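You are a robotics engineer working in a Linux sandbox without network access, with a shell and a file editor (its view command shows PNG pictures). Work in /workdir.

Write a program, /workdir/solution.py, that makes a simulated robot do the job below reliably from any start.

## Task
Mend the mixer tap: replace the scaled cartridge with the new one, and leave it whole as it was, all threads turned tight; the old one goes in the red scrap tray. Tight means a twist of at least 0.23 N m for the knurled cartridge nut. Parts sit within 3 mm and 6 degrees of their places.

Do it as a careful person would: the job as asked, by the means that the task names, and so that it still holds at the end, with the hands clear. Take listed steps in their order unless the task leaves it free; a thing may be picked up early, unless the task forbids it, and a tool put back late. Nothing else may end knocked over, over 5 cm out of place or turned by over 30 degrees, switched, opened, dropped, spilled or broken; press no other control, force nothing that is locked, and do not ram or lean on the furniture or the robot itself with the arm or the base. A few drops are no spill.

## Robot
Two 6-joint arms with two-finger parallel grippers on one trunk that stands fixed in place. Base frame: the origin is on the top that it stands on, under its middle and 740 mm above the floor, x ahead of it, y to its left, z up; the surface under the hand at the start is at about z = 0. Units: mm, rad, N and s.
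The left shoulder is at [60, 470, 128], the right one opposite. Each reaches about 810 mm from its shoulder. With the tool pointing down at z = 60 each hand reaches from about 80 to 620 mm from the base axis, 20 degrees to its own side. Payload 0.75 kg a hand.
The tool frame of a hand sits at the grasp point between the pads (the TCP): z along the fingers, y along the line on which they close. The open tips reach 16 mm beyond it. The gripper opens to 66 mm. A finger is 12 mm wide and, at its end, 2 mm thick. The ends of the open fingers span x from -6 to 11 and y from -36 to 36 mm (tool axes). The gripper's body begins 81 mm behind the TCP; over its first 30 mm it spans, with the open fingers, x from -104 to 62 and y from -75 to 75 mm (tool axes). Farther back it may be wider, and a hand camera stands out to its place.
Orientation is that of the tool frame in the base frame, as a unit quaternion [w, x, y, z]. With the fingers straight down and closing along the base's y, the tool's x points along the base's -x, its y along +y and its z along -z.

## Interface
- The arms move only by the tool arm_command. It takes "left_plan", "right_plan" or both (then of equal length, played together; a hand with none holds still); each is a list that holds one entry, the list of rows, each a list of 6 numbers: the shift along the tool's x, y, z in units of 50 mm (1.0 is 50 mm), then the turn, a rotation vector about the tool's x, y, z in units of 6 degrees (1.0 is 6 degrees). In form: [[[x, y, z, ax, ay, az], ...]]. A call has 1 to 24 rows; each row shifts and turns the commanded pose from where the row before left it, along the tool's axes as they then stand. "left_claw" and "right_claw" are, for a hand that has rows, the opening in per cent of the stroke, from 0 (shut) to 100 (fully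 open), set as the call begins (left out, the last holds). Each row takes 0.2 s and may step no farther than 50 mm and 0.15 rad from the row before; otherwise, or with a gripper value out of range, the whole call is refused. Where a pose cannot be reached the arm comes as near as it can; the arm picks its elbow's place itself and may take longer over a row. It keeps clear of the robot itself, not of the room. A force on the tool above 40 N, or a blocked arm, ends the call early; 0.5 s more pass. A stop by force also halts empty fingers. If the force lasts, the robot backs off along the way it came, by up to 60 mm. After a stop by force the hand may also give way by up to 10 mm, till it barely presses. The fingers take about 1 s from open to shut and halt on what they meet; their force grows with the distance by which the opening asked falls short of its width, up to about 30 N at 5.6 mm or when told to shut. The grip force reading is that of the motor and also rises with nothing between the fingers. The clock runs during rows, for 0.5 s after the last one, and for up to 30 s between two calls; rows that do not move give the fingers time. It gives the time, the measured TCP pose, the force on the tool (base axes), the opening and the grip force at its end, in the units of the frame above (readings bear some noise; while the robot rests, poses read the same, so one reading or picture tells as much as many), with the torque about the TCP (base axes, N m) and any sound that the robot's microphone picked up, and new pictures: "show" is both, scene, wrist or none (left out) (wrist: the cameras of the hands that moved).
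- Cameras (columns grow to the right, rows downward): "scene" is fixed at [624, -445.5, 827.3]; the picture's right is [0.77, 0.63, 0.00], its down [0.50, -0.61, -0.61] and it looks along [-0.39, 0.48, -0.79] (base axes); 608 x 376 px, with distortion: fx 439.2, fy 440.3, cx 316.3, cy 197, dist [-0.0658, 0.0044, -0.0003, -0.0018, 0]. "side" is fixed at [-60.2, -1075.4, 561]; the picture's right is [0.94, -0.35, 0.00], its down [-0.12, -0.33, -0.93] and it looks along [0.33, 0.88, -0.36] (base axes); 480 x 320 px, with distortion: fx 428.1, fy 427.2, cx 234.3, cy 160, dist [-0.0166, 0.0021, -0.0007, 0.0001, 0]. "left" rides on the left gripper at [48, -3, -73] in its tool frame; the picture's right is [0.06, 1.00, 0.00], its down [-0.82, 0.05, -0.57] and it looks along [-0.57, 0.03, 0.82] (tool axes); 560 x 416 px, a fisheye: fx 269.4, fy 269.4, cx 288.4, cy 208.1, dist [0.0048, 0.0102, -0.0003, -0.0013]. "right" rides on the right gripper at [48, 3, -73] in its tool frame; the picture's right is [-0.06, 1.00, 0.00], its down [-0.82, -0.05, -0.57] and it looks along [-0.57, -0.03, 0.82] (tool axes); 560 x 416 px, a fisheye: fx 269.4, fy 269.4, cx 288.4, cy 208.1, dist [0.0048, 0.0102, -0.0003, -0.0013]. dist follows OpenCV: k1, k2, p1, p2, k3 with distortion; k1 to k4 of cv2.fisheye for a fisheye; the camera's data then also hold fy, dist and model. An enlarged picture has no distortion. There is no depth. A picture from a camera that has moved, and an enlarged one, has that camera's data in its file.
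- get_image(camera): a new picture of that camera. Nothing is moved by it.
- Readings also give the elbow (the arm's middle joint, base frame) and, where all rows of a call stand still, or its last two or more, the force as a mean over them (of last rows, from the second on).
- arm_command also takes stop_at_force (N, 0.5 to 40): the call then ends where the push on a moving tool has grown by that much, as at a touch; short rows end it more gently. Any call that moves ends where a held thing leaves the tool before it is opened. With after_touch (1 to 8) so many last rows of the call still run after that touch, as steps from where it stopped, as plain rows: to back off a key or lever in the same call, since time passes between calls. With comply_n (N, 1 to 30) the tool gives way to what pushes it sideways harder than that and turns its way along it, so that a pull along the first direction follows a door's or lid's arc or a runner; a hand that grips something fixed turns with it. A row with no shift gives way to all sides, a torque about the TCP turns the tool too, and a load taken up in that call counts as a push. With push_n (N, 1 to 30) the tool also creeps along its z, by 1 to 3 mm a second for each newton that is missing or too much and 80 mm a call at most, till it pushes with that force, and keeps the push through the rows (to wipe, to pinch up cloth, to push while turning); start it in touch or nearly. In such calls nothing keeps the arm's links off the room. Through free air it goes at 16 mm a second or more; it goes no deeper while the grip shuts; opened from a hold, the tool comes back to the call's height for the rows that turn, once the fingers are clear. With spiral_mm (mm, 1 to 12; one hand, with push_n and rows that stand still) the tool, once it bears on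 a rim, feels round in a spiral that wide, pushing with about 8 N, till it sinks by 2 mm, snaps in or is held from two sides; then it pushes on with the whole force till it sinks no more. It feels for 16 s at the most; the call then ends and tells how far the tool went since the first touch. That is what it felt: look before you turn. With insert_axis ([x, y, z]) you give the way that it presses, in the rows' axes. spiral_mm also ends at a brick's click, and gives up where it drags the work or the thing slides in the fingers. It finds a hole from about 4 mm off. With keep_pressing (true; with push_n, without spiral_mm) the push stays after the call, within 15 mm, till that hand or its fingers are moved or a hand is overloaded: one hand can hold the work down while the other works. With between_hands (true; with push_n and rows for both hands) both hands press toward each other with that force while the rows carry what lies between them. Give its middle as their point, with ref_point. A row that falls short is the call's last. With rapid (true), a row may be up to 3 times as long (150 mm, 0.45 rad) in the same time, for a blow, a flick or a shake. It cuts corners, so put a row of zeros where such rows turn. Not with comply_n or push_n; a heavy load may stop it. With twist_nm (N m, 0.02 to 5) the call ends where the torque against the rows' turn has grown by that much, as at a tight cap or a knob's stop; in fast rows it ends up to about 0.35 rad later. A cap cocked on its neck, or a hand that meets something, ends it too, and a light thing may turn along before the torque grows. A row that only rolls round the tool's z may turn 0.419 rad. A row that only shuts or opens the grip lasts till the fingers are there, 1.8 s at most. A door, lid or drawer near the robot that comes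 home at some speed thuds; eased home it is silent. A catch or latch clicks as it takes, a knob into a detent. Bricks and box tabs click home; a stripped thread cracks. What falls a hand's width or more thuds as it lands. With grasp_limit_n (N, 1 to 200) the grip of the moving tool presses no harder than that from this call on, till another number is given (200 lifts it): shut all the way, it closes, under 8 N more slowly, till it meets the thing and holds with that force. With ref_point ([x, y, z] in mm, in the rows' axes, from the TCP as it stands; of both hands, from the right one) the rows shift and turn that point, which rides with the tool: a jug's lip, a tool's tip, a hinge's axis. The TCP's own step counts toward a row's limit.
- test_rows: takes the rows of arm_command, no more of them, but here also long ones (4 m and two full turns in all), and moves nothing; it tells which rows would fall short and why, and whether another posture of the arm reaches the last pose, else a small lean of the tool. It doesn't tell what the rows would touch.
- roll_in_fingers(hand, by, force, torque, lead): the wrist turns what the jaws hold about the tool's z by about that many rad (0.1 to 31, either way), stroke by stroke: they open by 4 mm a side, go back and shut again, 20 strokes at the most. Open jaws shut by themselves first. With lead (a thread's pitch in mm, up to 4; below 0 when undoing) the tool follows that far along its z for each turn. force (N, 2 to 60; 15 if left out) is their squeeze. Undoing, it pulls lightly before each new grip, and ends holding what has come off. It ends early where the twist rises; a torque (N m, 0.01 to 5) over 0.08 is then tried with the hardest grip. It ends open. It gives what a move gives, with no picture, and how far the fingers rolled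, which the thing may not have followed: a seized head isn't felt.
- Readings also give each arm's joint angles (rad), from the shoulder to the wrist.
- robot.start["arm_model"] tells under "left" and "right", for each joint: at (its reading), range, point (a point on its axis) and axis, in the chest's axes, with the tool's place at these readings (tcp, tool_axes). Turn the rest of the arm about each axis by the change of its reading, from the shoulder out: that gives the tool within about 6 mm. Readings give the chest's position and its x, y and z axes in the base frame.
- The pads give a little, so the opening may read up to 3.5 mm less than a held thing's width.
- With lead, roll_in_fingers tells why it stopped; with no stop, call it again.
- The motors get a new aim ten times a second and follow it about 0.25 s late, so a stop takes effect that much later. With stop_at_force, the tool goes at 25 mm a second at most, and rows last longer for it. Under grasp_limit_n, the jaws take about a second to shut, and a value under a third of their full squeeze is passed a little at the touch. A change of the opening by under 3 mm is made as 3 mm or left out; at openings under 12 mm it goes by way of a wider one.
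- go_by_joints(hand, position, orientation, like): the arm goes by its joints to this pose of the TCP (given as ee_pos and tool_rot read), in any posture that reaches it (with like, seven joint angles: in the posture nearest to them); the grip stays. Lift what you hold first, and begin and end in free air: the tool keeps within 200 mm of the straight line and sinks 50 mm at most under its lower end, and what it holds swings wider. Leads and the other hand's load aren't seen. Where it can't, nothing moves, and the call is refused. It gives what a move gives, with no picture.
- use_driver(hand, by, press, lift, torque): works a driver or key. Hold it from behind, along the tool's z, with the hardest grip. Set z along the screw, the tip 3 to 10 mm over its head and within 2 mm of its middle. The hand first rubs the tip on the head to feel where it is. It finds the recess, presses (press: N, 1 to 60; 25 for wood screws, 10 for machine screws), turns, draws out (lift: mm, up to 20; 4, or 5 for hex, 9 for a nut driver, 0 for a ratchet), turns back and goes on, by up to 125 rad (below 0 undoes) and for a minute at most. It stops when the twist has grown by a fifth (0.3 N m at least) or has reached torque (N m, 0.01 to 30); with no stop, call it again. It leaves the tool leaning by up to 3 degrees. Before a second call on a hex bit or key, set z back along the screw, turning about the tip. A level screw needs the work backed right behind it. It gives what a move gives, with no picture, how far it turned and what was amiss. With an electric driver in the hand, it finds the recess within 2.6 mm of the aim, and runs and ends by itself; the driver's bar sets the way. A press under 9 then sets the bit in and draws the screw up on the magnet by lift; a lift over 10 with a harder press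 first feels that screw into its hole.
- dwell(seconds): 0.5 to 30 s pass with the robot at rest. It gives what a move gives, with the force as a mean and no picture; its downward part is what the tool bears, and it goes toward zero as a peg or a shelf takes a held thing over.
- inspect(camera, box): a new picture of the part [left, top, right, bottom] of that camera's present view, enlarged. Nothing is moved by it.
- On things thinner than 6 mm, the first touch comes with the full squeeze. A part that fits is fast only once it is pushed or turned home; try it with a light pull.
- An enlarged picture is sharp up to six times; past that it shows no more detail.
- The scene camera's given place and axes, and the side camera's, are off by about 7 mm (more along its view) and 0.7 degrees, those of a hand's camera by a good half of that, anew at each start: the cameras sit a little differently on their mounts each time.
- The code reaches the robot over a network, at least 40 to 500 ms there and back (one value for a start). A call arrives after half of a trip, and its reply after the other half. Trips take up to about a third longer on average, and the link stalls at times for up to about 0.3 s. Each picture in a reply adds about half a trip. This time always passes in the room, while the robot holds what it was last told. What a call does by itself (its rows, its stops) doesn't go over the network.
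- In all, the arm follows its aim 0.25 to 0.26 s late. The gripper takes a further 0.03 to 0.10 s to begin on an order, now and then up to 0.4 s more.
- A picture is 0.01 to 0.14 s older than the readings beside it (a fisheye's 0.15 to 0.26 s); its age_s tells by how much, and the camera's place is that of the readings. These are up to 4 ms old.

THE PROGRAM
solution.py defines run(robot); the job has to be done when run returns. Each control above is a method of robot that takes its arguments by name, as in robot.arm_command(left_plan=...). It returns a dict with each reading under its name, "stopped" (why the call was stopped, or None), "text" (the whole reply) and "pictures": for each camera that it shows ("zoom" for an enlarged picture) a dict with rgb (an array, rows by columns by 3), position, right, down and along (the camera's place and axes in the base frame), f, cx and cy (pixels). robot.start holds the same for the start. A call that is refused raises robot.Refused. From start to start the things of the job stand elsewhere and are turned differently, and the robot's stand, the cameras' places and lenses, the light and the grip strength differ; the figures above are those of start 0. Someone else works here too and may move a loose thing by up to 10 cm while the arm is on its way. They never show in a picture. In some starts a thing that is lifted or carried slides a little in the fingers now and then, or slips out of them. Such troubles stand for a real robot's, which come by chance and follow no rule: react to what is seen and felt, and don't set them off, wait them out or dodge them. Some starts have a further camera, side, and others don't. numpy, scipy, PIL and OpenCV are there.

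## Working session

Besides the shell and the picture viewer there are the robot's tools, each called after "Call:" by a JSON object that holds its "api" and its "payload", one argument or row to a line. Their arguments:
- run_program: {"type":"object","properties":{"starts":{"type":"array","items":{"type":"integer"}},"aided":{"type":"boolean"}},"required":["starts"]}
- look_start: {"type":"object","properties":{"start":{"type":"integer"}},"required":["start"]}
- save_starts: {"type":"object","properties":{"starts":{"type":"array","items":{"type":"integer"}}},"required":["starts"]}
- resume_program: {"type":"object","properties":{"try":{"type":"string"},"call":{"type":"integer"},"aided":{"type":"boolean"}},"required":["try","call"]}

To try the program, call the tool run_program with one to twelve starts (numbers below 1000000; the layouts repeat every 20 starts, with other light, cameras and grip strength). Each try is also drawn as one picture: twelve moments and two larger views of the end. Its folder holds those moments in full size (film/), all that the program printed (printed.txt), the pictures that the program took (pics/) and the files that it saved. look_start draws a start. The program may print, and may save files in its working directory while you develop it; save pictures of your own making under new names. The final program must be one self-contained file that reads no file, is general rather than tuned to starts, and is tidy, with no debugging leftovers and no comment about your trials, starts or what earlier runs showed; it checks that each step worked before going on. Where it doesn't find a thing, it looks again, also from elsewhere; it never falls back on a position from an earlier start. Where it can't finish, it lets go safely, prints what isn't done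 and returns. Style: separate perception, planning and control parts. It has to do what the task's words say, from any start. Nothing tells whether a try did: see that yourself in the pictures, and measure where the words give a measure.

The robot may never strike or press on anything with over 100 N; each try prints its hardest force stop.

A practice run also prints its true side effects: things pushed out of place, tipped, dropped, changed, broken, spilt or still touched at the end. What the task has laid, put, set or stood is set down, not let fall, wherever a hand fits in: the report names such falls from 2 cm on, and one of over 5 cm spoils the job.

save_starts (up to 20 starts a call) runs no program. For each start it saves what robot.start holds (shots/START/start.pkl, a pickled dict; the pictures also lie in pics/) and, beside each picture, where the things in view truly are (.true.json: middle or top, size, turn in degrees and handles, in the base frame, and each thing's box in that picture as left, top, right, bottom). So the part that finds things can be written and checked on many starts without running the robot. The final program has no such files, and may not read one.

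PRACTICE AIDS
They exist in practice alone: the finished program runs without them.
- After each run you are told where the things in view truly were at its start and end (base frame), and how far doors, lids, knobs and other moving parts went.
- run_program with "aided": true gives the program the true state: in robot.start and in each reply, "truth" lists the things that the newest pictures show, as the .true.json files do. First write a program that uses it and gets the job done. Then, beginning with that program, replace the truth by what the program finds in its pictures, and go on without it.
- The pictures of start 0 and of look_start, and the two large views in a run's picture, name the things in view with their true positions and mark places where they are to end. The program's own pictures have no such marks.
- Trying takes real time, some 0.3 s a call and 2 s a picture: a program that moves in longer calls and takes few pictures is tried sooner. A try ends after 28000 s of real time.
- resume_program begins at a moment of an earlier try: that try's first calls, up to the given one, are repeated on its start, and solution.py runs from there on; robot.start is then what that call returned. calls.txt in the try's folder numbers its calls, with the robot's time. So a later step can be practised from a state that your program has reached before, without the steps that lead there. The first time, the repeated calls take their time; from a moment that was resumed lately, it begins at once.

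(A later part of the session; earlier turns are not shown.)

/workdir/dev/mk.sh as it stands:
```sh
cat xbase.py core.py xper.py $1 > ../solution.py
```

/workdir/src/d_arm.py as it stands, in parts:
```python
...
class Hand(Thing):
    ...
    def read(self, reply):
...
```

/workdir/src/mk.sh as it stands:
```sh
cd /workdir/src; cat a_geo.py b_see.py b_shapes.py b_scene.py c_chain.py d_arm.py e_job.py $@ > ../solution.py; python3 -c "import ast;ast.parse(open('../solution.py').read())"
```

```bash
cd /workdir/src; cat c_chain.py d_arm.py
```

```text
# ----------------------------------------------------------------------------------------------------------------------
# Planning
# ----------------------------------------------------------------------------------------------------------------------

class Chain:
    """The kinematics of one arm. offsets and rest stand for what the arm's readings are known to be off by."""

    MARGIN = np.array([0.1, 0.1, 0.35, 0.1, 0.1, 0.1])

    def __init__(self, start, side, base):
        model = start["arm_model"][side]
        self.moving = [i for i, axis in enumerate(model["axis"]) if np.linalg.norm(axis) > 0.5]
        chest = base @ frame(np.transpose(start["chest axes"]), start["chest position"])
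        self.zero = np.array(model["at"])[self.moving]
        self.low, self.high = np.array(model["range"])[self.moving].T + [self.MARGIN, -self.MARGIN]
        self.points = carry(chest, model["point"])[self.moving]
        self.axes = unit(model["axis"])[self.moving] @ chest[:3, :3].T
        self.tool = chest @ frame(Rotation.from_matrix(np.transpose(model["tool_axes"])).as_matrix(), model["tcp"])
        self.offsets, self.rest = np.zeros(6), np.zeros(6)

    def forward(self, joints):
        """The tool's pose and its Jacobian."""
        rotation, shift, axes, points = np.eye(3), np.zeros(3), [], []
        for axis, point, angle in zip(self.axes, self.points, joints + self.offsets - self.zero):
            axes.append(rotation @ axis)
            points.append(rotation @ point + shift)
            rotation = rotation @ turn(axis * angle)
            shift = points[-1] - rotation @ point
        pose = nudged(frame(rotation, shift) @ self.tool, self.rest)
        return pose, np.vstack([np.cross(axes, pose[:3, 3] - points).T, np.transpose(axes)])

    def solve(self, goal, joints=None):
        """The joint angles that come closest to the goal, and by how much they miss it."""
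        scale, joints = np.repeat([1.0, 200.0], 3), (self.zero if joints is None else joints).copy()
        pose = self.forward(joints)[0]
        bearings = [np.arctan2(*(end[:2, 3] - self.points[0, :2])[::-1]) for end in (goal, pose)]
        swing = wrapped(bearings[0] - bearings[1])
        joints[0] += swing * np.sign(self.axes[0, 2])
        joints[5] = wrapped(joints[5] + yaw_of(goal @ inverse(pose)) - swing)
        for _ in range(20):
            pose, jacobian = self.forward(joints)
            miss, jacobian = gap(goal, pose) * scale, jacobian * scale[:, None]
            step = np.linalg.solve(jacobian.T @ jacobian + 25 * np.eye(6), jacobian.T @ miss)
            joints, last = np.clip(joints + step / max(1, np.abs(step).max() / 0.4), self.low, self.high), joints
            if np.abs(joints - last).max() < 2e-4:
                break
        return joints, np.linalg.norm(miss)

    def strain(self, poses):
        """A cost for taking these poses one after the other: a stretched arm is less exact."""
        joints, cost = None, 0.0
        for pose in poses:
            joints, miss = self.solve(pose, joints)
            cost += 20 * miss + 30 * max(0, 0.85 - joints[2]) + 40 * max(0, abs(joints[5]) - 2.6) + 0.2 * abs(joints[5])
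        return cost


PADS = np.array([3.0, 0.0, 9.0])
LEANS = np.radians([0, 7, 14, 21])
HOVER, ROOM = 55.0, 15.0
GRIPPER = np.concatenate([grid(np.linspace(-104, 62, 9), np.linspace(-75, 75, 8), -81)[:, :3],
                          grid(steps(22, 22) + 50, steps(22, 22), -62)[:, :3]])


def hand_points(opening):
    """Points on the outside of a hand, in its tool frame."""
    fingers = [(x, side * (opening / 2 + y), z) for side in (-1, 1)
               for z, xs, ys in ((16, (-2, 10), (0, 3)), (-8, (-11, 14), (3, 14)), (-34, (-20, 19), (5, 25)),
                                 (-55, (-27, 29), (7, 30, 50))) for x in xs for y in ys]
    return np.concatenate([GRIPPER, fingers])


def opening_for(part):
    return min(66.0, part.width + 25)


def grip_on(part, heading, lean, pads=PADS):
    """The tool's pose in the part's frame."""
    return pointing_down(part.hold * UP, heading, lean) @ frame(position=-pads)


def lift_from(part, holder, scene):
    """How far the part is raised from the holder, and how far over it a hand begins its approach."""
    return max(40.0, part.clear + 12 - part.seat) if holder is scene.tap else HOVER


def clearance(points, things):
    return min((thing.shape.distance(carry(inverse(thing.placed), points)).min() for thing in things), default=np.inf)


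def stance_cost(scene, hand, part, holder, pose, grip):
    """A cost for having the hand at this grip with the part at the pose."""
    tool = pose @ grip
    others = [thing for thing in scene.things if thing not in (part, holder) and thing.parent is not scene.tap or
              thing.parent is scene.tap and holder is not scene.tap and thing is not part]
    crowding = max(0.0, ROOM - clearance(carry(tool, hand_points(opening_for(part))), others))
    toward_leaflet = max(0.0, carry(tool, GRIPPER)[:, 0].max() - 130 - 0.4 * (tool[2, 3] + 81))
    return 3 * crowding + toward_leaflet + hand.chain.strain([tool, raised(tool, lift_from(part, holder, scene))])


def plan_place(scene, hand, part, grip, places):
    """The cheapest of the places, each a holder and a pose in its frame, for this grip; with its cost."""
    costs = [stance_cost(scene, hand, part, holder, holder.placed @ pose, grip) for holder, pose in places]
    return min(costs), places[int(np.argmin(costs))]


def plan_grip(scene, hands, part, places):
    """The hand and the grip with which the part is best taken from where it is to one of the places."""
    pose, options = upright(part.placed[:3, 3], yaw_of(part.placed)), []
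    for hand, lean, heading in itertools.product(hands, LEANS, part.headings):
        grip = grip_on(part, heading, lean)
        cost = 12 * lean + hand.parked + stance_cost(scene, hand, part, part.parent, pose, grip)
        options.append((cost, hand, grip))
    best = (150.0, None, None)
    for cost, hand, grip in sorted(options, key=lambda option: option[0]):
        if cost < best[0]:
            best = min(best, (cost + plan_place(scene, hand, part, grip, places)[0], hand, grip), key=lambda b: b[0])
    if best[1] is None:
        raise Trouble(f"no hand can take the {part.name} from where it is")
    return best[1:]


def plan_spot(scene, hands, part):
    """A free place on the board for the part."""
    others = [thing for thing in scene.things if thing is not part]
    shoulders = np.array([hand.chain.points[0, :2] for hand in hands])

    def cost(place):
        points = part.footprint + place
        beyond = np.maximum(np.abs(points[:, 0] + 20) - 100, np.abs(points[:, 1]) - 290).max()
        reach = np.linalg.norm(shoulders - place[:2], axis=1).min()
        return (2 * max(0, beyond) + max(0, 60 - clearance(points + 17 * UP, others)) + 0.05 * abs(place[1]) +
                max(0, 155 - np.linalg.norm(place[:2] - scene.tap.pose[:2, 3])) + 0.1 * max(0, abs(reach - 380) - 80))

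    place = min(grid(steps(100, 20), steps(280, 20), BOARD_TOP)[:, :3], key=cost)
    return [(scene.board, upright(place, turn_)) for turn_ in part.turns]


def plan_path(scene, hand, goal):
    """Joint angles, a short step apart, that take the hand to the goal over the things in its way."""
    start, (end, miss) = hand.joints, hand.chain.solve(goal)
    if miss > 8:
        raise Trouble(f"the {hand.name} cannot reach its goal")
    points, load = hand_points(hand.opening), hand.load
    if load:
        points = np.concatenate([points, carry(load.pose, load.footprint)])
    others = [thing for thing in scene.things if thing is not load]

    def room(path):
        return clearance(np.concatenate([carry(hand.chain.forward(joints)[0], points) for joints in path]), others)

    needed, options = min(ROOM, room([start]) - 1, room([end]) - 1), []
    for height in (0, max(hand.pose[2, 3], goal[2, 3]), 160, 190, 215, 240):
        lifted = [hand.chain.solve(raised(pose, max(0, height - pose[2, 3])), joints)[0]
                  for pose, joints in ((hand.pose, start), (goal, end))]
        corners, path = [start, *lifted, end], []
        for a, b in zip(corners, corners[1:]):
            length = np.abs(b - a) @ [450, 450, 350, 180, 180, 0]
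            count = int(np.ceil(max(length / 25, np.abs(b - a).sum() / 0.11) - 0.05))
            path += list(np.linspace(a, b, count + 1)[1:])
        options.append((room(path + [end]), path))
        if options[-1][0] >= needed:
            return path
    best, path = max(options, key=lambda option: option[0])
    if best < min(needed, 4):
        raise Trouble(f"the {hand.name} has no free way to its goal")
    return path


# ----------------------------------------------------------------------------------------------------------------------
# Control: the hands
# ----------------------------------------------------------------------------------------------------------------------

class Hand(Thing):
    """One arm with its gripper and camera. Its pose is the true one: the readings, corrected by what the camera saw."""

    PLAY = np.array([1.2, 11.0, 3.0, 2.0, 2.5, 1.2]) * 1e-3

    def __init__(self, robot, side, base):
        super().__init__(side + " hand", Shape())
        self.robot, self.side, self.base = robot, side, base
        self.nominal, self.chain = Chain(robot.start, side, base), Chain(robot.start, side, base)
        self.camera = Thing("camera", Shape(), MOUNTS[side], self)
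        self.lens = View(robot.start["pictures"][side])
        self.normal, self.evidence = np.diag(np.r_[np.full(6, 0.03), np.full(3, 15)] ** -2), np.zeros(9)
        self.slack, self.load, self.parked = np.zeros(6), None, False
        self.read(robot.start)

    def call(self, control, **arguments):
        try:
            return getattr(self.robot, control)(**arguments)
        except self.robot.Refused as refusal:
            raise Trouble(f"a call was refused: {refusal}")

    def read(self, reply):
        w, x, y, z = reply[self.side + "_tool_rot"]
        tool = self.base @ frame(Rotation.from_quat([x, y, z, w]).as_matrix(), reply[self.side + "_ee_pos"])
        joints = np.array(reply[self.side + "_joint angles"])[self.chain.moving]
        pose, jacobian = self.nominal.forward(joints)
        self.joints = joints + np.linalg.solve(jacobian, gap(tool, pose))
        self.pose = self.chain.forward(self.joints)[0]
        self.opening, self.twist = reply[self.side + "_opening"], reply[self.side + "_wrist_torque"][2]

    def learn(self, fully):
        """Takes the present pose, as a picture gave it, for the truth. A full view also tells of the joints' offsets."""
        if fully:
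            pose, jacobian = self.nominal.forward(self.joints)
            weights = np.repeat([1.0, 250.0], 3)
            slope = np.c_[jacobian, np.eye(6, 3)] * weights[:, None]
            self.normal += slope.T @ slope
            self.evidence += slope.T @ (gap(self.pose, pose) * weights)
            self.chain.offsets = np.linalg.solve(self.normal, self.evidence)[:6]
        self.chain.rest = np.zeros(6)
        self.chain.rest = gap(self.pose, self.chain.forward(self.joints)[0])

    def view(self, picture):
        view = View(picture)
        for outline in finger_outlines(self.opening):
            view.cover(carry(inverse(self.camera.pose), loop(outline, 3)[:, 0]), 0.012)
        return view

    def wide_view(self):
        return self.view(self.call("get_image", camera=self.side)["pictures"][self.side])

    def close_view(self, point, radius):
        seen_at = carry(inverse(self.camera.placed), point)
        half = min(130, self.lens.focal[0] * radius / np.linalg.norm(seen_at))
        middle = np.clip(self.lens.project(seen_at), half, self.lens.size - half)
        box = [int(value) for value in np.r_[middle - half, middle + half]]
        return self.view(self.call("inspect", camera=self.side, box=box)["pictures"]["zoom"])

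    def run(self, rows, opening=None, **options):
        """Runs rows given in mm and rad; gives the reason if the call was stopped."""
        rows = (np.array(rows) / np.repeat([50, np.radians(6)], 3)).tolist()
        if opening is not None:
            options[self.side + "_claw"] = float(100 * opening / 66)
        reply = self.call("arm_command", **{self.side + "_plan": [rows]}, **options)
        self.read(reply)
        if reply["stopped"] or "push_n" in options:
            self.slack[:] = 0
        return reply["stopped"]

    def set_fingers(self, opening):
        self.run(np.zeros((2, 6)), opening)

    def roll(self, angle, pace, **options):
        """Turns the last joint alone, counterclockwise as seen from above; gives the reason if it was stopped."""
        count = int(np.ceil(abs(angle) / pace))
        rows = grid(about_z=np.full(count, -angle / max(count, 1)))
        for first in range(0, count, 24):
            stopped = self.run(rows[first:first + 24], **options)
            if stopped:
                return stopped

    def _slack_after(self, travel, slack):
        """Friction leaves each joint behind its aim, by the slack, on the side from which it came."""
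        ahead = np.sign(travel) * np.maximum(self.PLAY, np.sign(travel) * slack)
        return np.where(np.abs(travel) > 3e-4, ahead, slack)

    def follow(self, path, opening=None):
        """Moves through these joint angles, taking up the slack of each joint that turns back."""
        for first in range(0, len(path), 24):
            start = joints = self.joints
            slack, rows, aim = self.slack, [], self.nominal.forward(start + self.slack)[0]
            for goal in path[first:first + 24]:
                slack, joints = self._slack_after(goal - joints, slack), goal
                step, aim = inverse(aim), self.nominal.forward(joints + slack)[0]
                step = step @ aim
                rows.append(np.r_[step[:3, 3], turn_of(step[:3, :3])])
            stopped = self.run(rows, opening)
            if stopped:
                raise Trouble(f"the {self.name} was {stopped}")
            moved = np.abs(self.joints - start) > 1.5e-3
            self.slack = np.where(moved, np.sign(slack) * self.PLAY, slack + joints - self.joints).clip(-2 * self.PLAY, 2 * self.PLAY)

    def trim(self, change, point):
        """The joints' travel for a small change at the point. A joint that has to turn back lands less surely."""
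        tolerance = np.array([0.3, 0.3, 1.5, 0.015, 0.015, 0.015])
        jacobian = self.chain.forward(self.joints)[1]
        jacobian[:3] += np.cross(jacobian[3:].T, point - self.pose[:3, 3]).T
        slope, wanted, options = jacobian / tolerance[:, None], change / tolerance, []
        for used in itertools.product((0, 1), repeat=6):
            part = slope * used
            travel = np.linalg.solve(part.T @ part + 100 * np.eye(6), part.T @ wanted)
            doubt = 0.12 * self.PLAY * used + 0.25 * np.abs(self._slack_after(travel, self.slack) - self.slack)
            options.append((np.sum((part @ travel - wanted) ** 2) + np.sum((slope * doubt) ** 2), tuple(travel)))
        return np.array(min(options)[1])

    def creep(self, goal, pace, tolerance=np.inf):
        """Brings the hand, or what it holds, up or down to the goal, keeping it in line; tells whether it got there."""
        thing, owed, spare = self.load or self, 0.0, 3
        way = np.sign(goal[2, 3] - thing.placed[2, 3])
        while owed < 12 + pace:
            change = gap(goal, thing.placed)
            if change[2] * way < 1:
                spare -= 1
                if np.hypot(*change[:2]) < tolerance or spare < 0:
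                    return True
            change[2] = way * np.clip(change[2] * way, 0, pace)
            travel, height = self.trim(change, thing.placed[:3, 3]), thing.placed[2, 3]
            count = 2 + int(np.abs(travel).sum() / 0.08)
            self.follow(list(self.joints + np.linspace(0, 1, count + 1)[1:, None] * travel))
            gained = (thing.placed[2, 3] - height) * way
            owed = 0.0 if gained > 0.6 * abs(change[2]) else owed + max(abs(change[2]), 1) - max(gained, 0)
        return False
```

```bash
cd /workdir/src; cat e_job.py dbg.py t3.py t_lib.py; cat ../dev/mont.py
```

```text
# ----------------------------------------------------------------------------------------------------------------------
# Control: the job
# ----------------------------------------------------------------------------------------------------------------------

STANDING = [3, 3, 0, 0, 0, 0.1]
MOUNTED = [1, 1, 2, 0.02, 0.02, 0.03]
HELD = [1.5, 0.5, 1.5, 0.01, 0.04, 0.02]


class Job:
    def __init__(self, robot):
        self.robot, self.scene, self.hands = robot, Scene(), []

    # Looking

    def survey(self):
        """Finds the board, how the cameras sit on the hands, where the hands truly are, and the loose things."""
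        pictures, scene = self.robot.start["pictures"], self.scene
        board = find_board(View(pictures["scene"]))
        if board is None:
            raise Trouble("the work board is not in sight")
        self.hands = [Hand(self.robot, side, inverse(board)) for side in ("left", "right")]
        for hand in self.hands:
            hand.camera.pose = find_mount(hand.lens, hand.side, hand.opening)
            view = hand.view(pictures[hand.side])
            scene.locate_anew(hand.camera, view)
            hand.learn(True)
        for thing in (scene.tray, scene.new):
            self.find(thing)

    def look(self, hand, focus=None, wide=True):
        """Takes pictures, an enlarged one if there is a thing to focus on, and corrects the hand's pose by them."""
        scene, views = self.scene, [hand.wide_view()] if wide else []
        if focus:
            middle = carry(focus.placed, 20 * UP) if focus is not scene.tap else carry(focus.placed, 100 * UP)
            views.append(hand.close_view(middle, 70))
        found = scene.locate(hand.camera, views, 3 if wide else 1.5)
        if wide and found[scene.board][0] < 0.6:
            found = scene.locate_anew(hand.camera, views[0])
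        hand.learn(wide and found[scene.board][1] > 60)
        return views

    def sees(self, hand, thing, spread, wide=False):
        """Measures the thing anew; tells whether it is about where it was thought to be."""
        there = self.scene.measure(hand.camera, self.look(hand, thing, wide), thing, spread)
        hand.learn(False)
        return there

    def seek(self, hand, thing):
        view = self.look(hand)[0]
        return any(self.scene.recognise(hand.camera, hand.close_view(place, 75 if thing.sides > 2 else 120), thing, place)
                   for place in self.scene.likely_places(hand.camera, view, thing))

    def find(self, thing):
        """Searches for a thing, first from where the hands are and then from elsewhere."""
        hands = [hand for hand in self.hands if not hand.load]
        if any(self.seek(hand, thing) for hand in hands if not hand.parked):
            return
        for x, y, heading in ((-70, 130, 0), (-70, 260, 0), (0, 130, np.pi), (0, 260, np.pi)):
            for hand in hands:
                side = np.sign(hand.chain.points[0, 1])
                self.travel(hand, pointing_down([x, side * y, 200], heading - 0.6 * side))
                if self.seek(hand, thing):
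                    return
        raise Trouble(f"the {thing.name} is nowhere to be seen")

    # Moving

    def park(self, hand):
        if not hand.parked:
            shoulder = hand.chain.points[0]
            goal = pointing_down([shoulder[0] + 220, shoulder[1] - 50 * np.sign(shoulder[1]), 240])
            hand.follow(plan_path(self.scene, hand, goal))
            hand.parked = True

    def travel(self, hand, goal, opening=None):
        for other in self.hands:
            if other is not hand:
                self.park(other)
        hand.parked = False
        hand.follow(plan_path(self.scene, hand, goal), opening)

    def approach(self, hand, part, grip):
        """Brings the open fingers round the part; tells whether the part stayed where it was meanwhile."""
        def goal():
            return upright(part.placed[:3, 3], yaw_of(part.placed)) @ grip

        planned, spread = goal(), MOUNTED if part.parent is self.scene.tap else STANDING
        self.travel(hand, raised(planned, lift_from(part, part.parent, self.scene)), opening_for(part))
        for wide, height, pace, tolerance in ((True, 18, 12, 3), (False, 0, 5, 0.8)):
            if not self.sees(hand, part, spread, wide) or np.abs(gap(goal(), planned) / np.repeat([12, 0.4], 3)).max() > 1:
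                hand.creep(raised(planned, lift_from(part, part.parent, self.scene)), 15)
                return False
            if not hand.creep(raised(goal(), height), pace, tolerance):
                raise Trouble(f"the fingers were held up on their way round the {part.name}")
        return True

    def pick(self, part, places):
        """Takes the part with a grip that suits one of the places, and lifts it clear."""
        for _ in range(4):
            hand, grip = plan_grip(self.scene, self.hands, part, places)
            if self.approach(hand, part, grip):
                break
            self.find(part)
        else:
            raise Trouble(f"the {part.name} does not stay where it was seen")
        hand.set_fingers(0)
        if abs(hand.opening - part.width) > 2:
            raise Trouble(f"the fingers did not close squarely on the {part.name}")
        goal = raised(part.placed, lift_from(part, part.parent, self.scene))
        mounted = part.parent is self.scene.tap
        part.attach(hand)
        hand.load = part
        if not hand.creep(goal, 8 if mounted else 20):
            raise Trouble(f"the {part.name} does not come free")
        return hand

    def place(self, hand, part, places):
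        """Carries the part to the best of the places and lets it go there."""
        scene = self.scene
        holder, pose = plan_place(scene, hand, part, inverse(part.pose), places)[1]
        lift = lift_from(part, holder, scene)
        self.travel(hand, raised(holder.placed @ pose, lift) @ inverse(part.pose))
        self.check_load(hand, wide=True)
        if holder is scene.tap:
            self.insert(hand, part, pose)
        else:
            hand.creep(raised(holder.placed @ pose, 14), 14)
            hand.creep(raised(holder.placed @ pose, -0.5), 5)
        part.attach(holder if holder is scene.tap else None)
        hand.load = None
        hand.set_fingers(opening_for(part))
        hand.creep(raised(hand.pose, lift), 15)

    def check_load(self, hand, wide=False):
        if not self.sees(hand, hand.load, HELD, wide):
            raise Trouble(f"the {hand.load.name} has shifted in the fingers")

    def insert(self, hand, part, pose):
        """Lowers the held part onto the tap."""
        def goal(height):
            return self.scene.tap.placed @ raised(pose, height - part.seat)

        hand.creep(goal(part.entry + 10), 6)
        self.check_load(hand)
        hand.creep(goal(part.entry + 3), 3, 0.6)
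        if not hand.creep(goal(part.seat + (5 if part is self.scene.nut else 0.5)), 3):
            print("held up at", part.placed[2, 3])

    def move(self, part, places):
        hand = self.pick(part, places)
        self.place(hand, part, places)
        mounted = part.parent is self.scene.tap
        if not self.sees(hand, part, MOUNTED if mounted else STANDING):
            raise Trouble(f"the {part.name} does not stand where it was put")

    def take_off(self, part):
        self.move(part, plan_spot(self.scene, self.hands, part))

    def put_on(self, part):
        self.move(part, [(self.scene.tap, upright(part.seat * UP, turn_)) for turn_ in part.turns])

    def scrap(self):
        self.move(self.scene.old, [(self.scene.tray, upright(TRAY_FLOOR * UP, turn_)) for turn_ in np.arange(12) * np.pi / 6])

    # The nut

    def nut_hand(self):
        """Brings the nearer hand over the nut, with its fingers straight down."""
        scene = self.scene
        hand = min(self.hands, key=lambda hand: np.linalg.norm((hand.chain.points[0] - scene.tap.pose[:3, 3])[:2]))
        heading = np.arctan2(*(scene.tap.pose[:3, 3] - hand.chain.points[0])[1::-1])
        self.travel(hand, pointing_down(carry(scene.tap.pose, 200 * UP), heading, 0.2), 66)
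        self.sees(hand, scene.nut, MOUNTED, wide=True)
        self.travel(hand, pointing_down(carry(scene.tap.pose, 160 * UP), heading))
        return hand

    def grip_nut(self, hand, roll, offset):
        """Grips the nut anew with the last joint at this angle, the nut's axis offset mm from that of the joint."""
        nut = self.scene.nut
        hand.roll(roll - hand.joints[5], 0.4)
        if not self.sees(hand, nut, [0.3, 0.3, 1.5, 0, 0, 0], wide=True):
            raise Trouble("the nut is not to be seen on the tap")
        heading = yaw_of(hand.pose @ inverse(pointing_down((0, 0, 0))))
        hand.creep(upright(nut.placed[:3, 3]) @ grip_on(nut, heading, 0, np.array([offset, 0, PADS[2]])), 5, 0.6)
        hand.set_fingers(0)
        if abs(hand.opening - nut.width) > 2:
            raise Trouble("the fingers did not close on the nut")

    def unscrew(self):
        hand = self.nut_hand()
        self.grip_nut(hand, -0.2, PADS[0])
        hand.roll(0.4, 0.05)
        for _ in range(4):
            hand.set_fingers(54)
            self.grip_nut(hand, -2.7, 0.5)
            hand.roll(5.4, 0.25)
        hand.set_fingers(66)
        hand.creep(raised(hand.pose, 25), 15)

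    def tighten(self):
        hand = self.nut_hand()
        for _ in range(6):
            self.grip_nut(hand, 2.7, 0.5)
            stopped = hand.roll(-5.4, 0.1, twist_nm=0.12)
            hand.set_fingers(54)
            if stopped:
                break
        self.grip_nut(hand, 0.3, PADS[0])
        for _ in range(12):
            hand.roll(-0.025, 0.025)
            if hand.twist > 0.45 or hand.twist < -0.45:
                break
        hand.set_fingers(66)
        hand.creep(raised(hand.pose, 25), 15)

    def run(self):
        scene = self.scene
        self.survey()
        self.take_off(scene.lever)
        self.take_off(scene.cover)
        self.unscrew()
        self.take_off(scene.nut)
        self.scrap()
        self.put_on(scene.new)
        self.put_on(scene.nut)
        self.tighten()
        self.put_on(scene.cover)
        self.put_on(scene.lever)
        for hand in self.hands:
            self.park(hand)


def run(robot):
    try:
        Job(robot).run()
    except Trouble as trouble:
        print("Not done:", trouble)


import pickle, time, traceback, functools
np.set_printoptions(precision=1,suppress=True,linewidth=220)
LOG=[]; EV=[]; DEPTH=[0]; JOB=[None]; T0=time.time()
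def pack(r):
    r=dict(r)
    if r.get('pictures'): r['pictures']={c:dict(p,rgb=cv2.imencode('.png',np.asarray(p['rgb']))[1]) for c,p in r['pictures'].items()}
    return r
def state():
    j=JOB[0]
    if j is None: return None
    s=j.scene; S={t.name:(t.pose.copy(),t.parent and t.parent.name) for t in s.things}
    for h in j.hands: S[h.name]=(h.pose.copy(),h.camera.pose,h.opening)
    return S
class Spy:
    def __init__(s,robot): s._r=robot; s.start=robot.start; s.Refused=robot.Refused; LOG.append(('start',{},pack(robot.start),None))
    def __getattr__(s,name):
        def f(**k):
            st=state(); r=getattr(s._r,name)(**k); LOG.append((name,k,pack(r),st))
            x=extra(r) if name=='arm_command' else []
            if x: ev('  !! '+' | '.join(x)[:260])
            return r
        return f
def extra(r): return [l for l in r['text'].split('\n') if l and not l.startswith(('left_','right_','chest','clock','left joints','right joints','truth'))]
def ev(t): EV.append((len(LOG)-1,'  '*DEPTH[0]+t,state()))
def short(a):
    if isinstance(a,Thing): return a.name
    if isinstance(a,np.ndarray) and a.shape==(4,4): return '%s'%a[:3,3]
    if isinstance(a,(list,tuple,np.ndarray,View,Scene,Job)): return ''
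    return '%.3g'%a if isinstance(a,float) else str(a)
def where(t): P=t.placed; return '%s y%.0f t%.1f'%(P[:3,3],57.3*yaw_of(P),57.3*tilt_of(P))
def trace(cls,name,after=None,head=True):
    f=getattr(cls,name)
    @functools.wraps(f)
    def g(self,*a,**k):
        t=name+'('+','.join(x for x in map(short,a) if x)+')'
        if head: ev(t); DEPTH[0]+=1
        try: r=f(self,*a,**k)
        finally: DEPTH[0]-=head
        if after: ev(('= ' if head else t+' ')+after(self,r,*a,**k))
        return r
    setattr(cls,name,g)
for n in 'survey find pick place insert move approach unscrew tighten grip_nut press_home recover rescue feel_in'.split():
    if hasattr(Job,n): trace(Job,n)
trace(Job,'travel',lambda s,r,h,g,*a,**k:'miss %s q %s'%(gap(g,h.pose)*[1,1,1,57,57,57],np.array2string(h.joints,precision=2)),False)
trace(Hand,'set_fingers',lambda s,r,*a:'-> %.1f at %s'%(s.opening,s.pose[:3,3]),False)
trace(Hand,'roll',lambda s,r,*a,**k:'q6 %.3f Tz %.2f at %s'%(s.joints[5],s.twist,s.pose[:3,3]),False)
trace(Scene,'recognise',lambda s,r,c,v,t,p:'%s %s'%(p,r),False)
_measure=Scene.measure
def measure(s,c,v,t,*a,**k):
    p=t.pose; r=_measure(s,c,v,t,*a,**k); ev('measure %s %.2f %s d%s'%(t.name,s.share,where(t),gap(t.pose,p)*[1,1,1,57,57,57])+(' inhand %s'%carry(t.pose,t.hold*UP) if isinstance(t.parent,Hand) else '')); return r
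Scene.measure=measure
_locate=Scene.locate
def locate(s,c,v,*a,**k):
    p=c.parent.pose; r=_locate(s,c,v,*a,**k); ev('locate %s b %.2f/%d t %.2f/%d d%s tap %s %.1f'%('W' if v[0].fisheye else 'z',*r[s.board],*r[s.tap],gap(c.parent.pose,p)*[1,1,1,57,57,57],s.tap.pose[:2,3],57.3*yaw_of(s.tap.pose))); return r
Scene.locate=locate
_creep,_follow,TRACK=Hand.creep,Hand.follow,[]
def follow(s,*a,**k): _follow(s,*a,**k); TRACK.append((s.load or s).placed)
def creep(s,goal,*a,**k):
    TRACK[:]=[(s.load or s).placed]; r='exc'
    try: r=_creep(s,goal,*a,**k); return r
    finally: ev('creep %s %s: '%(goal[:3,3],r)+' '.join('%.1f/%.0f/%.1f'%(np.hypot(*g[:2]),-g[2],57*np.linalg.norm(g[3:])) for g in(gap(goal,p) for p in TRACK)))
Hand.creep,Hand.follow=creep,follow
_init=Job.__init__
def init(s,robot): _init(s,robot); JOB[0]=s
Job.__init__=init
_print=print
def print(*a): ev('PRINT '+' '.join(map(str,a))); _print(len(LOG)-1,*a)
_run=run
def run(robot):
    try: _run(Spy(robot))
    except Exception: print(traceback.format_exc()[-1500:])
    finally:
        open('trace.txt','w').write('\n'.join('%d %s'%e[:2] for e in EV)+'\n'); pickle.dump((LOG,EV),open('log.pkl','wb'))
        _print('calls',len(LOG),'pics',sum(1 for l in LOG if l[2].get('pictures')),'clock',[l[2]['clock'] for l in LOG if 'clock' in l[2]][-1],'real %.0f'%(time.time()-T0))
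from t_lib import *
exec(open('c_chain.py').read()); exec(open('d_arm.py').read())
class R: pass
for s in (0,8,11,13,16,17):
    S,T=start(s); tap=np.array(T['grey work board']['centre'])+[10,0,-11]; R.start=S; hands=[Hand(R,h,frame(position=-tap)) for h in('left','right')]; sc=Scene()
    sc.tray.pose=upright([-65,-205,9]); sc.new.pose=upright(np.array(T['new cartridge']['centre'])-tap-[0,0,29],np.radians(T['new cartridge']['yaw'])); sc.things+=[sc.tray,sc.new]; print('start',s,tap,sc.new.pose[:2,3])
    def mv(p,pl):
        t=time.time(); h,g=plan_grip(sc,hands,p,pl); c,(ho,po)=plan_place(sc,h,p,g,pl); T0=p.placed@g; T1=ho.placed@po@g; hd=lambda T:round(57.3*yaw_of(T@inverse(pointing_down((0,0,0)))))
        print('  ',p.name,h.side,'lean',round(57.3*np.arccos(-g[2,2])),'head',hd(T0),hd(T1),'to',(ho.placed@po)[:3,3],'cost %.1f %.1f'%(stance_cost(sc,h,p,p.parent,p.placed,g),c),'%.1fs'%(time.time()-t))
        p.parent,p.pose=(ho,po) if ho is sc.tap else (None,ho.placed@po)
        for x in hands: x.parked=x is not h
    for p in(sc.lever,sc.cover,sc.nut): mv(p,plan_spot(sc,hands,p))
    mv(sc.old,[(sc.tray,upright(4*UP,t)) for t in np.arange(12)*np.pi/6])
    for p in(sc.new,sc.nut,sc.cover,sc.lever): mv(p,[(sc.tap,upright(p.seat*UP,t)) for t in p.turns])
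import sys,pickle,json,time; sys.path.insert(0,'../dev')
exec(''.join(open(f).read() for f in('a_geo.py','b_see.py','b_shapes.py','b_scene.py')))
from mont import load,mont,pics
np.set_printoptions(precision=2,suppress=True,linewidth=200)
def overlay(pic,camera,targets,things,scale=1,gamma=.8):
    v=View(pic); im=cv2.resize(np.clip(255*(pic['rgb']/255)**gamma,0,255).astype(np.uint8),None,fx=scale,fy=scale,interpolation=cv2.INTER_CUBIC)
    for t in targets:
        for e,_ in visible_edges(t,camera,things):
            uv=v.project(carry(inverse(camera.placed)@t.placed,e[:,0]))
            for u in uv[v.shows(uv)]: cv2.circle(im,tuple(np.round(((u+.5)*scale-.5)*8).astype(int).tolist()),7,(0,255,0),-1,cv2.LINE_AA,3)
    return im
def start(s):
    S=pickle.load(open(f'../shots/{s}/start.pkl','rb')); T={}
    for c in S['pictures']:
        for t in json.load(open(f'../shots/{s}/pics/000_{c}.true.json'))['things']: T[t['name']]=t
    return S,T
def rpose(r,h): w,x,y,z=r[h+'_tool_rot']; return frame(Rotation.from_quat([x,y,z,w]).as_matrix(),r[h+'_ee_pos'])
import pickle,sys,cv2,numpy as np
def load(run,start=None):
    import glob
    if isinstance(run,str) and '_' in run: run,start=run.split('_')
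    return pickle.load(open(sorted(glob.glob(f'/workdir/runs/{int(run):03d}_start{"*" if start is None else start}/log.pkl'))[0],'rb'))
def pics(log,tag=None):
    out=[]
    for i,(n,k,r) in enumerate(log):
        for c,p in r.get('pictures',{}).items():
            if tag is None or n.split(':')[-1] in tag.split(','): out.append((i,n,c,p,r))
    return out
def mont(ims,cols,w,fn='/workdir/v/a.png',labels=None):
    h=max(int(round(i.shape[0]*w/i.shape[1])) for i in ims); T=[]
    for j,i in enumerate(ims):
        i=cv2.resize(i,(w,int(round(i.shape[0]*w/i.shape[1]))),interpolation=cv2.INTER_AREA if w<i.shape[1] else cv2.INTER_CUBIC); o=np.zeros((h,w,3),np.uint8); o[:i.shape[0]]=i
        if labels: cv2.putText(o,str(labels[j]),(4,16),0,.55,(0,255,0),2)
        T.append(o)
    while len(T)%cols: T.append(T[0]*0)
    cv2.imwrite(fn,np.vstack([np.hstack(T[r:r+cols]) for r in range(0,len(T),cols)])[:,:,::-1])
if __name__=='__main__':
    P=pics(load(sys.argv[1]),sys.argv[2])
    if len(sys.argv)>5: P=eval('P['+sys.argv[5]+']')
    mont([p[3]['rgb'] for p in P],int(sys.argv[3]),int(sys.argv[4]),labels=[f'{p[0]} {p[1].split(":")[-1]}' for p in P])
```

View /workdir/start0/pics/000_scene.png

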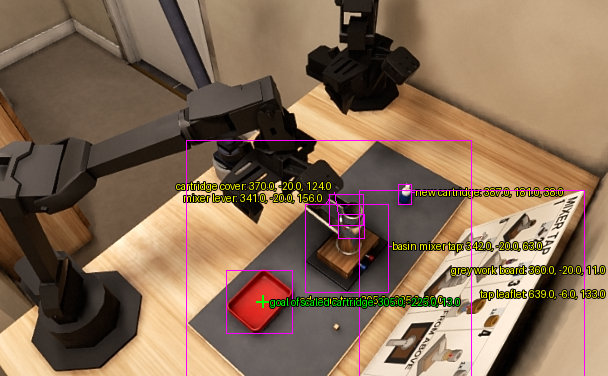

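```bash
cd /workdir/src; python3 - <<'E'
import re
s=open('c_chain.py').read()
s=s.replace("LEANS = np.radians([0, 7, 14, 21])","LEANS = np.radians([0, 7, 14, 21, 28])")
open('c_chain.py','w').write(s)
E
python3 t3.py; cat ../shots/8/pics/000_scene.true.json | head -c 2500
```

```text
start 0 [370. -20.   0.] [ 17. 201.]
   lever left lean 28 head -29 -29 to [-40. 260.   9.] cost 0.3 0.3 0.5s
   cover left lean 21 head -60 -60 to [-80. 160.   9.] cost 0.1 1.3 0.6s
   nut right lean 14 head 60 30 to [  60. -240.    9.] cost 0.1 0.7 0.8s
   old cartridge right lean 14 head 90 30 to [ -65. -205.   13.] cost 0.6 0.2 0.3s
   new cartridge left lean 28 head -66 -90 to [  0.   0. 101.] cost 0.3 0.3 0.5s
   nut right lean 14 head 30 60 to [  0.   0. 108.] cost 0.7 0.1 1.2s
   cover left lean 21 head -60 -60 to [  0.   0. 107.] cost 1.3 0.1 0.7s
   lever left lean 28 head -29 -29 to [  0.   0. 145.] cost 0.3 0.3 0.6s
start 8 [370.  30.   0.] [ 33. 198.]
   lever left lean 14 head -29 -29 to [-40. 260.   9.] cost 0.2 0.1 0.4s
   cover left lean 14 head -60 -60 to [-80. 160.   9.] cost 0.1 1.0 0.5s
   nut right lean 21 head 60 30 to [  60. -240.    9.] cost 0.9 0.6 2.1s
   old cartridge right lean 28 head 0 30 to [ -65. -205.   13.] cost 13.6 0.3 1.0s
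   new cartridge left lean 14 head -86 -90 to [  0.   0. 101.] cost 1.3 0.3 0.3s
   nut right lean 21 head 30 60 to [  0.   0. 108.] cost 0.6 0.9 2.4s
   cover left lean 14 head -60 -60 to [  0.   0. 107.] cost 1.0 0.1 0.7s
   lever left lean 14 head -29 -29 to [  0.   0. 145.] cost 0.1 0.2 0.5s
start 11 [220. -20.   0.] [-13. 224.]
   lever left lean 7 head -29 -29 to [ 40. 160.   9.] cost 0.7 1.0 0.4s
   cover right lean 0 head 0 0 to [  60. -240.    9.] cost 0.5 1.3 0.4s
   nut right lean 7 head 60 90 to [-100.  120.    9.] cost 0.1 0.1 0.8s
   old cartridge right lean 0 head 90 90 to [ -65. -205.   13.] cost 0.3 0.1 0.2s
   new cartridge left lean 7 head -53 -90 to [  0.   0. 101.] cost 0.1 0.1 0.2s
   nut left lean 7 head -90 -60 to [  0.   0. 108.] cost 0.9 0.1 0.7s
   cover right lean 0 head 0 0 to [  0.   0. 107.] cost 1.3 0.5 0.6s
   lever left lean 7 head -29 -29 to [  0.   0. 145.] cost 1.0 0.7 0.5s
start 13 [320.  30.   0.] [90. 26.]
   lever left lean 7 head -29 -29 to [-40. 160.   9.] cost 0.6 0.9 0.4s
   cover left lean 7 head -60 -60 to [ 40. 240.   9.] cost 0.0 1.0 0.5s
   nut left lean 7 head -60 -30 to [-80. 260.   9.] cost 0.0 0.1 0.7s
   old cartridge right lean 21 head 90 60 to [ -65. -205.   13.] cost 0.2 0.4 1.1s
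   new cartridge left lean 0 head -134 180 to [  0.   0. 101.] cost 1.6 2.0 0.2s
   nut left lean 7 head -30 -60 to [  0.   0. 108.] cost 0.1 0.0 1.0s
   cover left lean 7 head -60 -60 to [  0.   0. 107.] cost 1.0 0.0 0.6s
   lever left lean 7 head -29 -29 to [  0.   0. 145.] cost 0.9 0.6 0.6s
start 16 [320.  30.   0.] [ -3. 172.]
   lever left lean 7 head -14 -14 to [ 40. 260.   9.] cost 0.3 0.9 0.4s
   cover left lean 7 head -60 -60 to [-100.  160.    9.] cost 0.0 1.0 0.5s
   nut right lean 21 head 60 60 to [  60. -240.    9.] cost 0.0 0.3 2.7s
   old cartridge right lean 21 head 90 60 to [ -65. -205.   13.] cost 0.2 0.1 0.7s
   new cartridge left lean 7 head -78 -90 to [  0.   0. 101.] cost 1.3 0.2 0.3s
   nut right lean 21 head 60 60 to [  0.   0. 108.] cost 0.3 0.0 2.0s
   cover left lean 7 head -60 -60 to [  0.   0. 107.] cost 1.0 0.0 0.6s
   lever left lean 7 head -14 -14 to [  0.   0. 145.] cost 0.9 0.3 0.5s
start 17 [320.  80.   0.] [ 18. 177.]
   lever left lean 0 head -29 -29 to [-40. 260.   9.] cost 0.7 0.0 0.4s
   cover left lean 0 head -60 -60 to [-80. 160.   9.] cost 0.0 0.8 0.5s
   nut right lean 28 head 60 30 to [  60. -240.    9.] cost 0.1 0.3 4.3s
   old cartridge left lean 28 head -90 -60 to [ -65. -205.   13.] cost 0.6 0.2 1.4s
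   new cartridge left lean 0 head -15 -90 to [  0.   0. 101.] cost 0.9 1.2 0.2s
   nut right lean 28 head 30 60 to [  0.   0. 108.] cost 0.3 0.1 3.2s
   cover left lean 0 head -60 -60 to [  0.   0. 107.] cost 0.8 0.0 0.6s
   lever left lean 0 head -29 -29 to [  0.   0. 145.] cost 0.0 0.7 0.5s
{"time_s": 0.0, "things": [{"name": "new cartridge", "centre": [403.0, 228.0, 38.0], "size": [25.0, 25.0, 58.0], "yaw": 4.0, "tilt": 0, "foot_top_z": [9.0, 67.0], "box": [360, 149, 373, 172]}, {"name": "cartridge cover", "centre": [370.0, 30.0, 124.0], "size": [48.0, 48.0, 34.0], "yaw": -90.0, "tilt": 0, "foot_top_z": [107.0, 141.0], "box": [328, 192, 354, 217]}, {"name": "mixer lever", "centre": [341.0, 30.0, 156.0], "size": [40.0, 98.0, 22.0], "yaw": -90.0, "tilt": 0, "foot_top_z": [145.0, 167.0], "box": [299, 177, 354, 202]}, {"name": "mixer scrap", "top": [305.0, -175.0, 13.0], "size": [104.0, 79.0], "yaw": -90.0}, {"name": "red scrap tray", "centre": [305.0, -175.0, 20.0], "size": [110.0, 85.0, 22.0], "yaw": -90.0, "tilt": 0, "foot_top_z": [9.0, 31.0], "box": [255, 287, 313, 353]}, {"name": "basin mixer tap", "centre": [342.0, 30.0, 63.0], "size": [150.0, 167.0, 108.0], "yaw": -90.0, "tilt": 0, "foot_top_z": [9.0, 117.0], "box": [283, 198, 369, 271]}, {"name": "grey work board", "centre": [360.0, 30.0, 11.0], "size": [660.0, 280.0, 22.0], "yaw": -90.0, "tilt": 0, "foot_top_z": [0.0, 22.0], "box": [219, 129, 410, 399]}, {"name": "tap leaflet", "centre": [646.0, 16.0, 133.0], "size": [420.0, 193.0, 265.0], "yaw": -89.0, "tilt": 0, "foot_top_z": [0.0, 265.0], "box": [421, 97, 576, 378]}]}
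```

```bash
cd /workdir/src; sh mk.sh dbg.py; wc -l ../solution.py
```

```text
1166 ../solution.py
```

Call:
{"api": "run_program", "payload": {
  "starts": [16],
  "aided": true
}}

```text
start 16: the program ran to its end; ended at 140 s after 91 calls; force stops 0; side effects: none; picture: runs/022_start16/film.png
truly, at the start (base frame, mm): new cartridge middle [317.0, 202.0, 38.0], turned -78.0 degrees; cartridge cover middle [320.0, 30.0, 124.0], turned -90.0 degrees; mixer lever middle [291.0, 30.0, 156.0], turned -90.0 degrees; mixer scrap top [255.0, -175.0, 13.0], turned -90.0 degrees; basin mixer tap middle [292.0, 30.0, 63.0], turned -90.0 degrees; red scrap tray middle [255.0, -175.0, 20.0], turned -90.0 degrees; grey work board middle [310.0, 30.0, 11.0], turned -90.0 degrees; tap leaflet middle [591.0, 32.0, 133.0], turned -90.0 degrees
truly, at the end (base frame, mm): new cartridge middle [317.0, 202.0, 38.0], turned -78.0 degrees; cartridge cover middle [220.0, 190.0, 26.0], turned -89.0 degrees; knurled cartridge nut middle [320.0, 30.0, 121.0], turned -90.0 degrees; mixer lever middle [330.0, 289.0, 20.0], turned -91.0 degrees; scaled cartridge middle [320.0, 30.0, 130.0], turned -90.0 degrees; mixer scrap top [255.0, -175.0, 13.0], turned -90.0 degrees; basin mixer tap middle [292.0, 30.0, 63.0], turned -90.0 degrees; grey work board middle [310.0, 30.0, 11.0], turned -90.0 degrees; red scrap tray middle [255.0, -175.0, 20.0], turned -90.0 degrees; tap leaflet middle [591.0, 32.0, 133.0], turned -90.0 degrees
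91 Not done: the nut is not to be seen on the tap
calls 92 pics 21 clock 138.8 real 135
```

```bash
cd /workdir; cat runs/022_start16/trace.txt | cut -c1-230
```

```text
0 survey()
0   locate W b 0.99/155 t 0.87/219 d[ 1.6  4.5  2.4  0.5 -0.7  0.3] tap [-0.3 -0. ] -0.2
0   locate W b 0.99/155 t 0.87/219 d[-0.1 -0.1  0.   0.  -0.   0. ] tap [-0.4 -0.1] -0.3
0   locate W b 1.00/177 t 0.55/109 d[ 0.4  9.8  1.1 -0.4 -0.3 -1.4] tap [ 0.5 -0.1] -0.2
0   locate W b 1.00/177 t 0.55/110 d[ 0.2  0.1  0.  -0.   0.  -0. ] tap [ 0.6 -0.1] -0.3
0   find(scrap tray)
1     locate W b 0.99/155 t 0.89/224 d[ 0.2 -0.  -0.   0.   0.   0. ] tap [-0.3 -0.1] -0.3
2     measure scrap tray 1.00 [ -65.4 -203.4    9. ] y0 t0.0 d[-0.4  0.6  0.   0.   0.   0. ]
2     recognise(camera,scrap tray) [ -75. -168.   25.] True
2   find(new cartridge)
3     locate W b 0.99/154 t 0.91/229 d[-0.   0.6  0.5  0.  -0.1 -0. ] tap [-0.4 -0.1] -0.2
4     measure new cartridge 0.96 [ -2.6 172.6   9. ] y14 t0.0 d[0.4 0.6 0.  0.  0.  2.5]
4     recognise(camera,new cartridge) [ -9. 168.  25.] True
4 move(lever)
4   pick(lever)
4     approach(left hand,lever,[ 1.8 -0.5 22.8])
8       travel(left hand,[  1.4  -0.5 207.8],64) miss [ 0.7 -1.5  3.6 -0.7 -0.4 -0.3] q [ 1.09  0.54  0.88 -0.13  1.66  0.83]
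10       locate W b 0.98/144 t 0.89/349 d[ 0.6 -0.1 -0.2 -0.1 -0.  -0.2] tap [-0.4  0.4] -0.3
10       measure lever 0.82 [  0.3   0.6 144.7] y-1 t0.5 d[ 0.7  0.3 -0.3  0.2 -0.5 -0.3]
12       creep [  2.1   0.2 185.5] True: 1.0/18/0.8 2.1/8/0.7 1.2/-0/1.5
13       locate z b 1.00/24 t 0.87/167 d[-0.1  0.5 -0.1 -0.2  0.  -0. ] tap [-0.4  0.4] -0.3
13       measure lever 0.86 [  0.3   0.9 144.7] y-0 t0.3 d[-0.   0.2 -0.  -0.3  0.2  0.2]
17       creep [  2.1   0.4 167.5] True: 1.0/18/1.3 0.4/11/1.8 1.1/5/1.8 1.0/1/1.8 0.3/1/1.9
18     set_fingers(0) -> 38.3 at [  2.2   0.1 167.9]
20       !! heard: pop
25     creep [  0.3   0.9 184.7] True: 0.0/-40/0.0 0.2/-40/0.5 0.9/-32/0.8 0.3/-25/0.6 0.6/-15/0.3 0.7/-6/0.5 0.4/-4/0.2 0.3/3/0.5
25   place(left hand,lever)
27     travel(left hand,[ 42.  259.2  87.2]) miss [-1.2  1.4 -2.3  0.2 -0.   0.2] q [ 0.6   0.04  2.01 -0.12  1.01  0.39]
29     locate W b 1.00/41 t 0.81/13 d[-0.8 -1.1 -1.6  0.   0.3 -0.1] tap [-0.4  0.3] -0.4
29     measure lever 0.78 [ 40.4 257.7  64.5] y-0 t0.6 d[-0.   0.2  0.2  0.  -0.7 -0.3] inhand [3.3 0.2 9.6]
33     creep [ 40. 260.  23.] True: 2.4/42/0.6 1.3/27/0.4 0.6/13/0.2 0.5/2/0.6 0.8/-2/0.2
36     creep [ 40.  260.    8.5] True: 0.8/13/0.2 1.0/8/0.4 1.1/3/0.3 0.4/-0/0.3
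37     set_fingers(64) -> 64.4 at [ 41.7 258.7  31.4]
41     creep [ 41.7 258.7  86.4] True: 0.0/-55/0.0 0.9/-39/1.7 2.2/-25/0.4 0.1/-10/0.4 0.4/0/0.5
42   locate z b 1.00/44 t 0.00/0 d[-0.1 -0.3 -0.2  0.1 -0.1  0. ] tap [-0.4  0.3] -0.4
42   measure lever 0.81 [ 39.2 259.1   8.1] y-1 t0.2 d[-0.6 -0.5  0.   0.   0.  -0.9]
42 move(cover)
42   pick(cover)
42     approach(left hand,cover,[ 0.9 -1.6 30.3])
44       travel(left hand,[  0.5  -1.3 201.3],66) miss [-1.3  0.7  0.9 -0.1  0.3 -0.1] q [ 1.05  0.5   0.96 -0.05  1.57  0.02]
46       locate W b 0.98/206 t 0.82/349 d[ 0.7 -0.2  2.   0.1 -0.1  0.1] tap [ 0.2 -0.1] -0.0
46       measure cover 0.90 [  0.2  -0.3 106.7] y-0 t0.7 d[-0.  -0.2 -0.3 -0.4 -0.5  0. ]
51       creep [  1.1  -1.9 155. ] True: 1.3/47/0.5 0.8/37/0.8 0.9/25/1.1 0.4/14/1.3 0.3/3/1.5 0.3/-0/1.7
52       locate z b 0.92/44 t 0.89/179 d[ 0.3  0.7 -0.4 -0.2  0.2 -0. ] tap [ 0.2 -0.1] -0.0
52       measure cover 0.89 [  0.2  -0.1 106.8] y-0 t0.7 d[ 0.   0.2  0.1 -0.2  0.6  0. ]
57       creep [  1.1  -1.7 137.1] True: 0.8/17/1.6 0.5/12/1.3 0.3/6/1.3 1.1/2/1.2 1.1/0/0.9 0.6/-0/1.1
58     set_fingers(0) -> 46.2 at [  1.5  -1.9 136.7]
67     creep [  0.2  -0.1 170.8] True: 0.0/-64/0.0 0.3/-59/0.5 0.6/-53/1.1 1.0/-46/1.0 1.1/-39/1.1 0.5/-29/1.2 0.3/-22/1.2 0.8/-14/1.4 0.5/-5/1.8 0.5/1/1.9
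67   place(left hand,cover)
69     travel(left hand,[-98.7 157.8  93.9]) miss [ 1.1 -0.5  0.7  0.   0.  -0.3] q [ 1.09 -0.05  2.11 -0.08  1.    0.08]
71     locate W b 1.00/68 t 0.86/325 d[-1.7 -0.3 -0.5 -0.  -0.2 -0.1] tap [-0.6  0. ] 0.1
71     measure cover 0.71 [-102.5  160.5   62.6] y0 t0.2 d[ 0.1  0.4  0.2  0.1  0.3 -0. ] inhand [3.4 0.2 8.8]
74     creep [-100.  160.   23.] True: 2.5/40/0.3 1.5/26/0.3 1.5/12/0.5 1.6/0/0.4
77     creep [-100.   160.     8.5] True: 1.6/15/0.4 0.6/10/0.3 0.1/4/0.3 0.4/0/0.4
78     set_fingers(66) -> 66.0 at [-99.1 157.8  38.8]
82     creep [-99.1 157.8  93.8] True: 0.0/-55/0.0 0.4/-39/2.0 2.2/-25/0.2 0.3/-11/0.2 0.3/0/0.2
83   locate z b 1.00/19 t 0.00/0 d[ 0.1 -0.  -0.  -0.  -0.  -0. ] tap [-0.6  0. ] 0.1
83   measure cover 0.69 [-100.6  159.7    8.7] y-0 t0.4 d[-0.3 -0.5  0.   0.   0.   0. ]
83 unscrew()
85   travel(left hand,[ -0.6   0.  200. ],66) miss [ 0.8  0.2  0.7  0.   0.1 -0.1] q [ 1.06  0.41  1.11 -0.05  1.42  0.05]
87   locate W b 1.00/226 t 0.92/421 d[ 1.1  0.3 -0.   0.1 -0.   0.2] tap [0.1 0.1] -0.0
87   measure nut 0.69 [ -0.9   1.1 109.8] y-0 t1.1 d[-1.   1.   1.8  1.   0.4  0. ]
88   travel(left hand,[  0.1   0.1 160. ]) miss [-1.2  0.3 -0.8  0.1  0.1  0.1] q [ 1.05  0.59  0.94 -0.05  1.62  0.04]
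88   grip_nut(left hand,-0.2,3)
89     roll(-0.238,0.4) q6 -0.193 Tz 0.01 at [  2.   -0.3 160.7]
91     locate W b 0.99/156 t 0.91/433 d[-1.5  1.4  0.4 -0.1 -0.3  0.1] tap [-0.5  1.2] 0.0
91     measure nut 0.50 [ -1.5   2.2 109.8] y0 t1.1 d[0. 0. 0. 0. 0. 0.]
91 PRINT Not done: the nut is not to be seen on the tap
```

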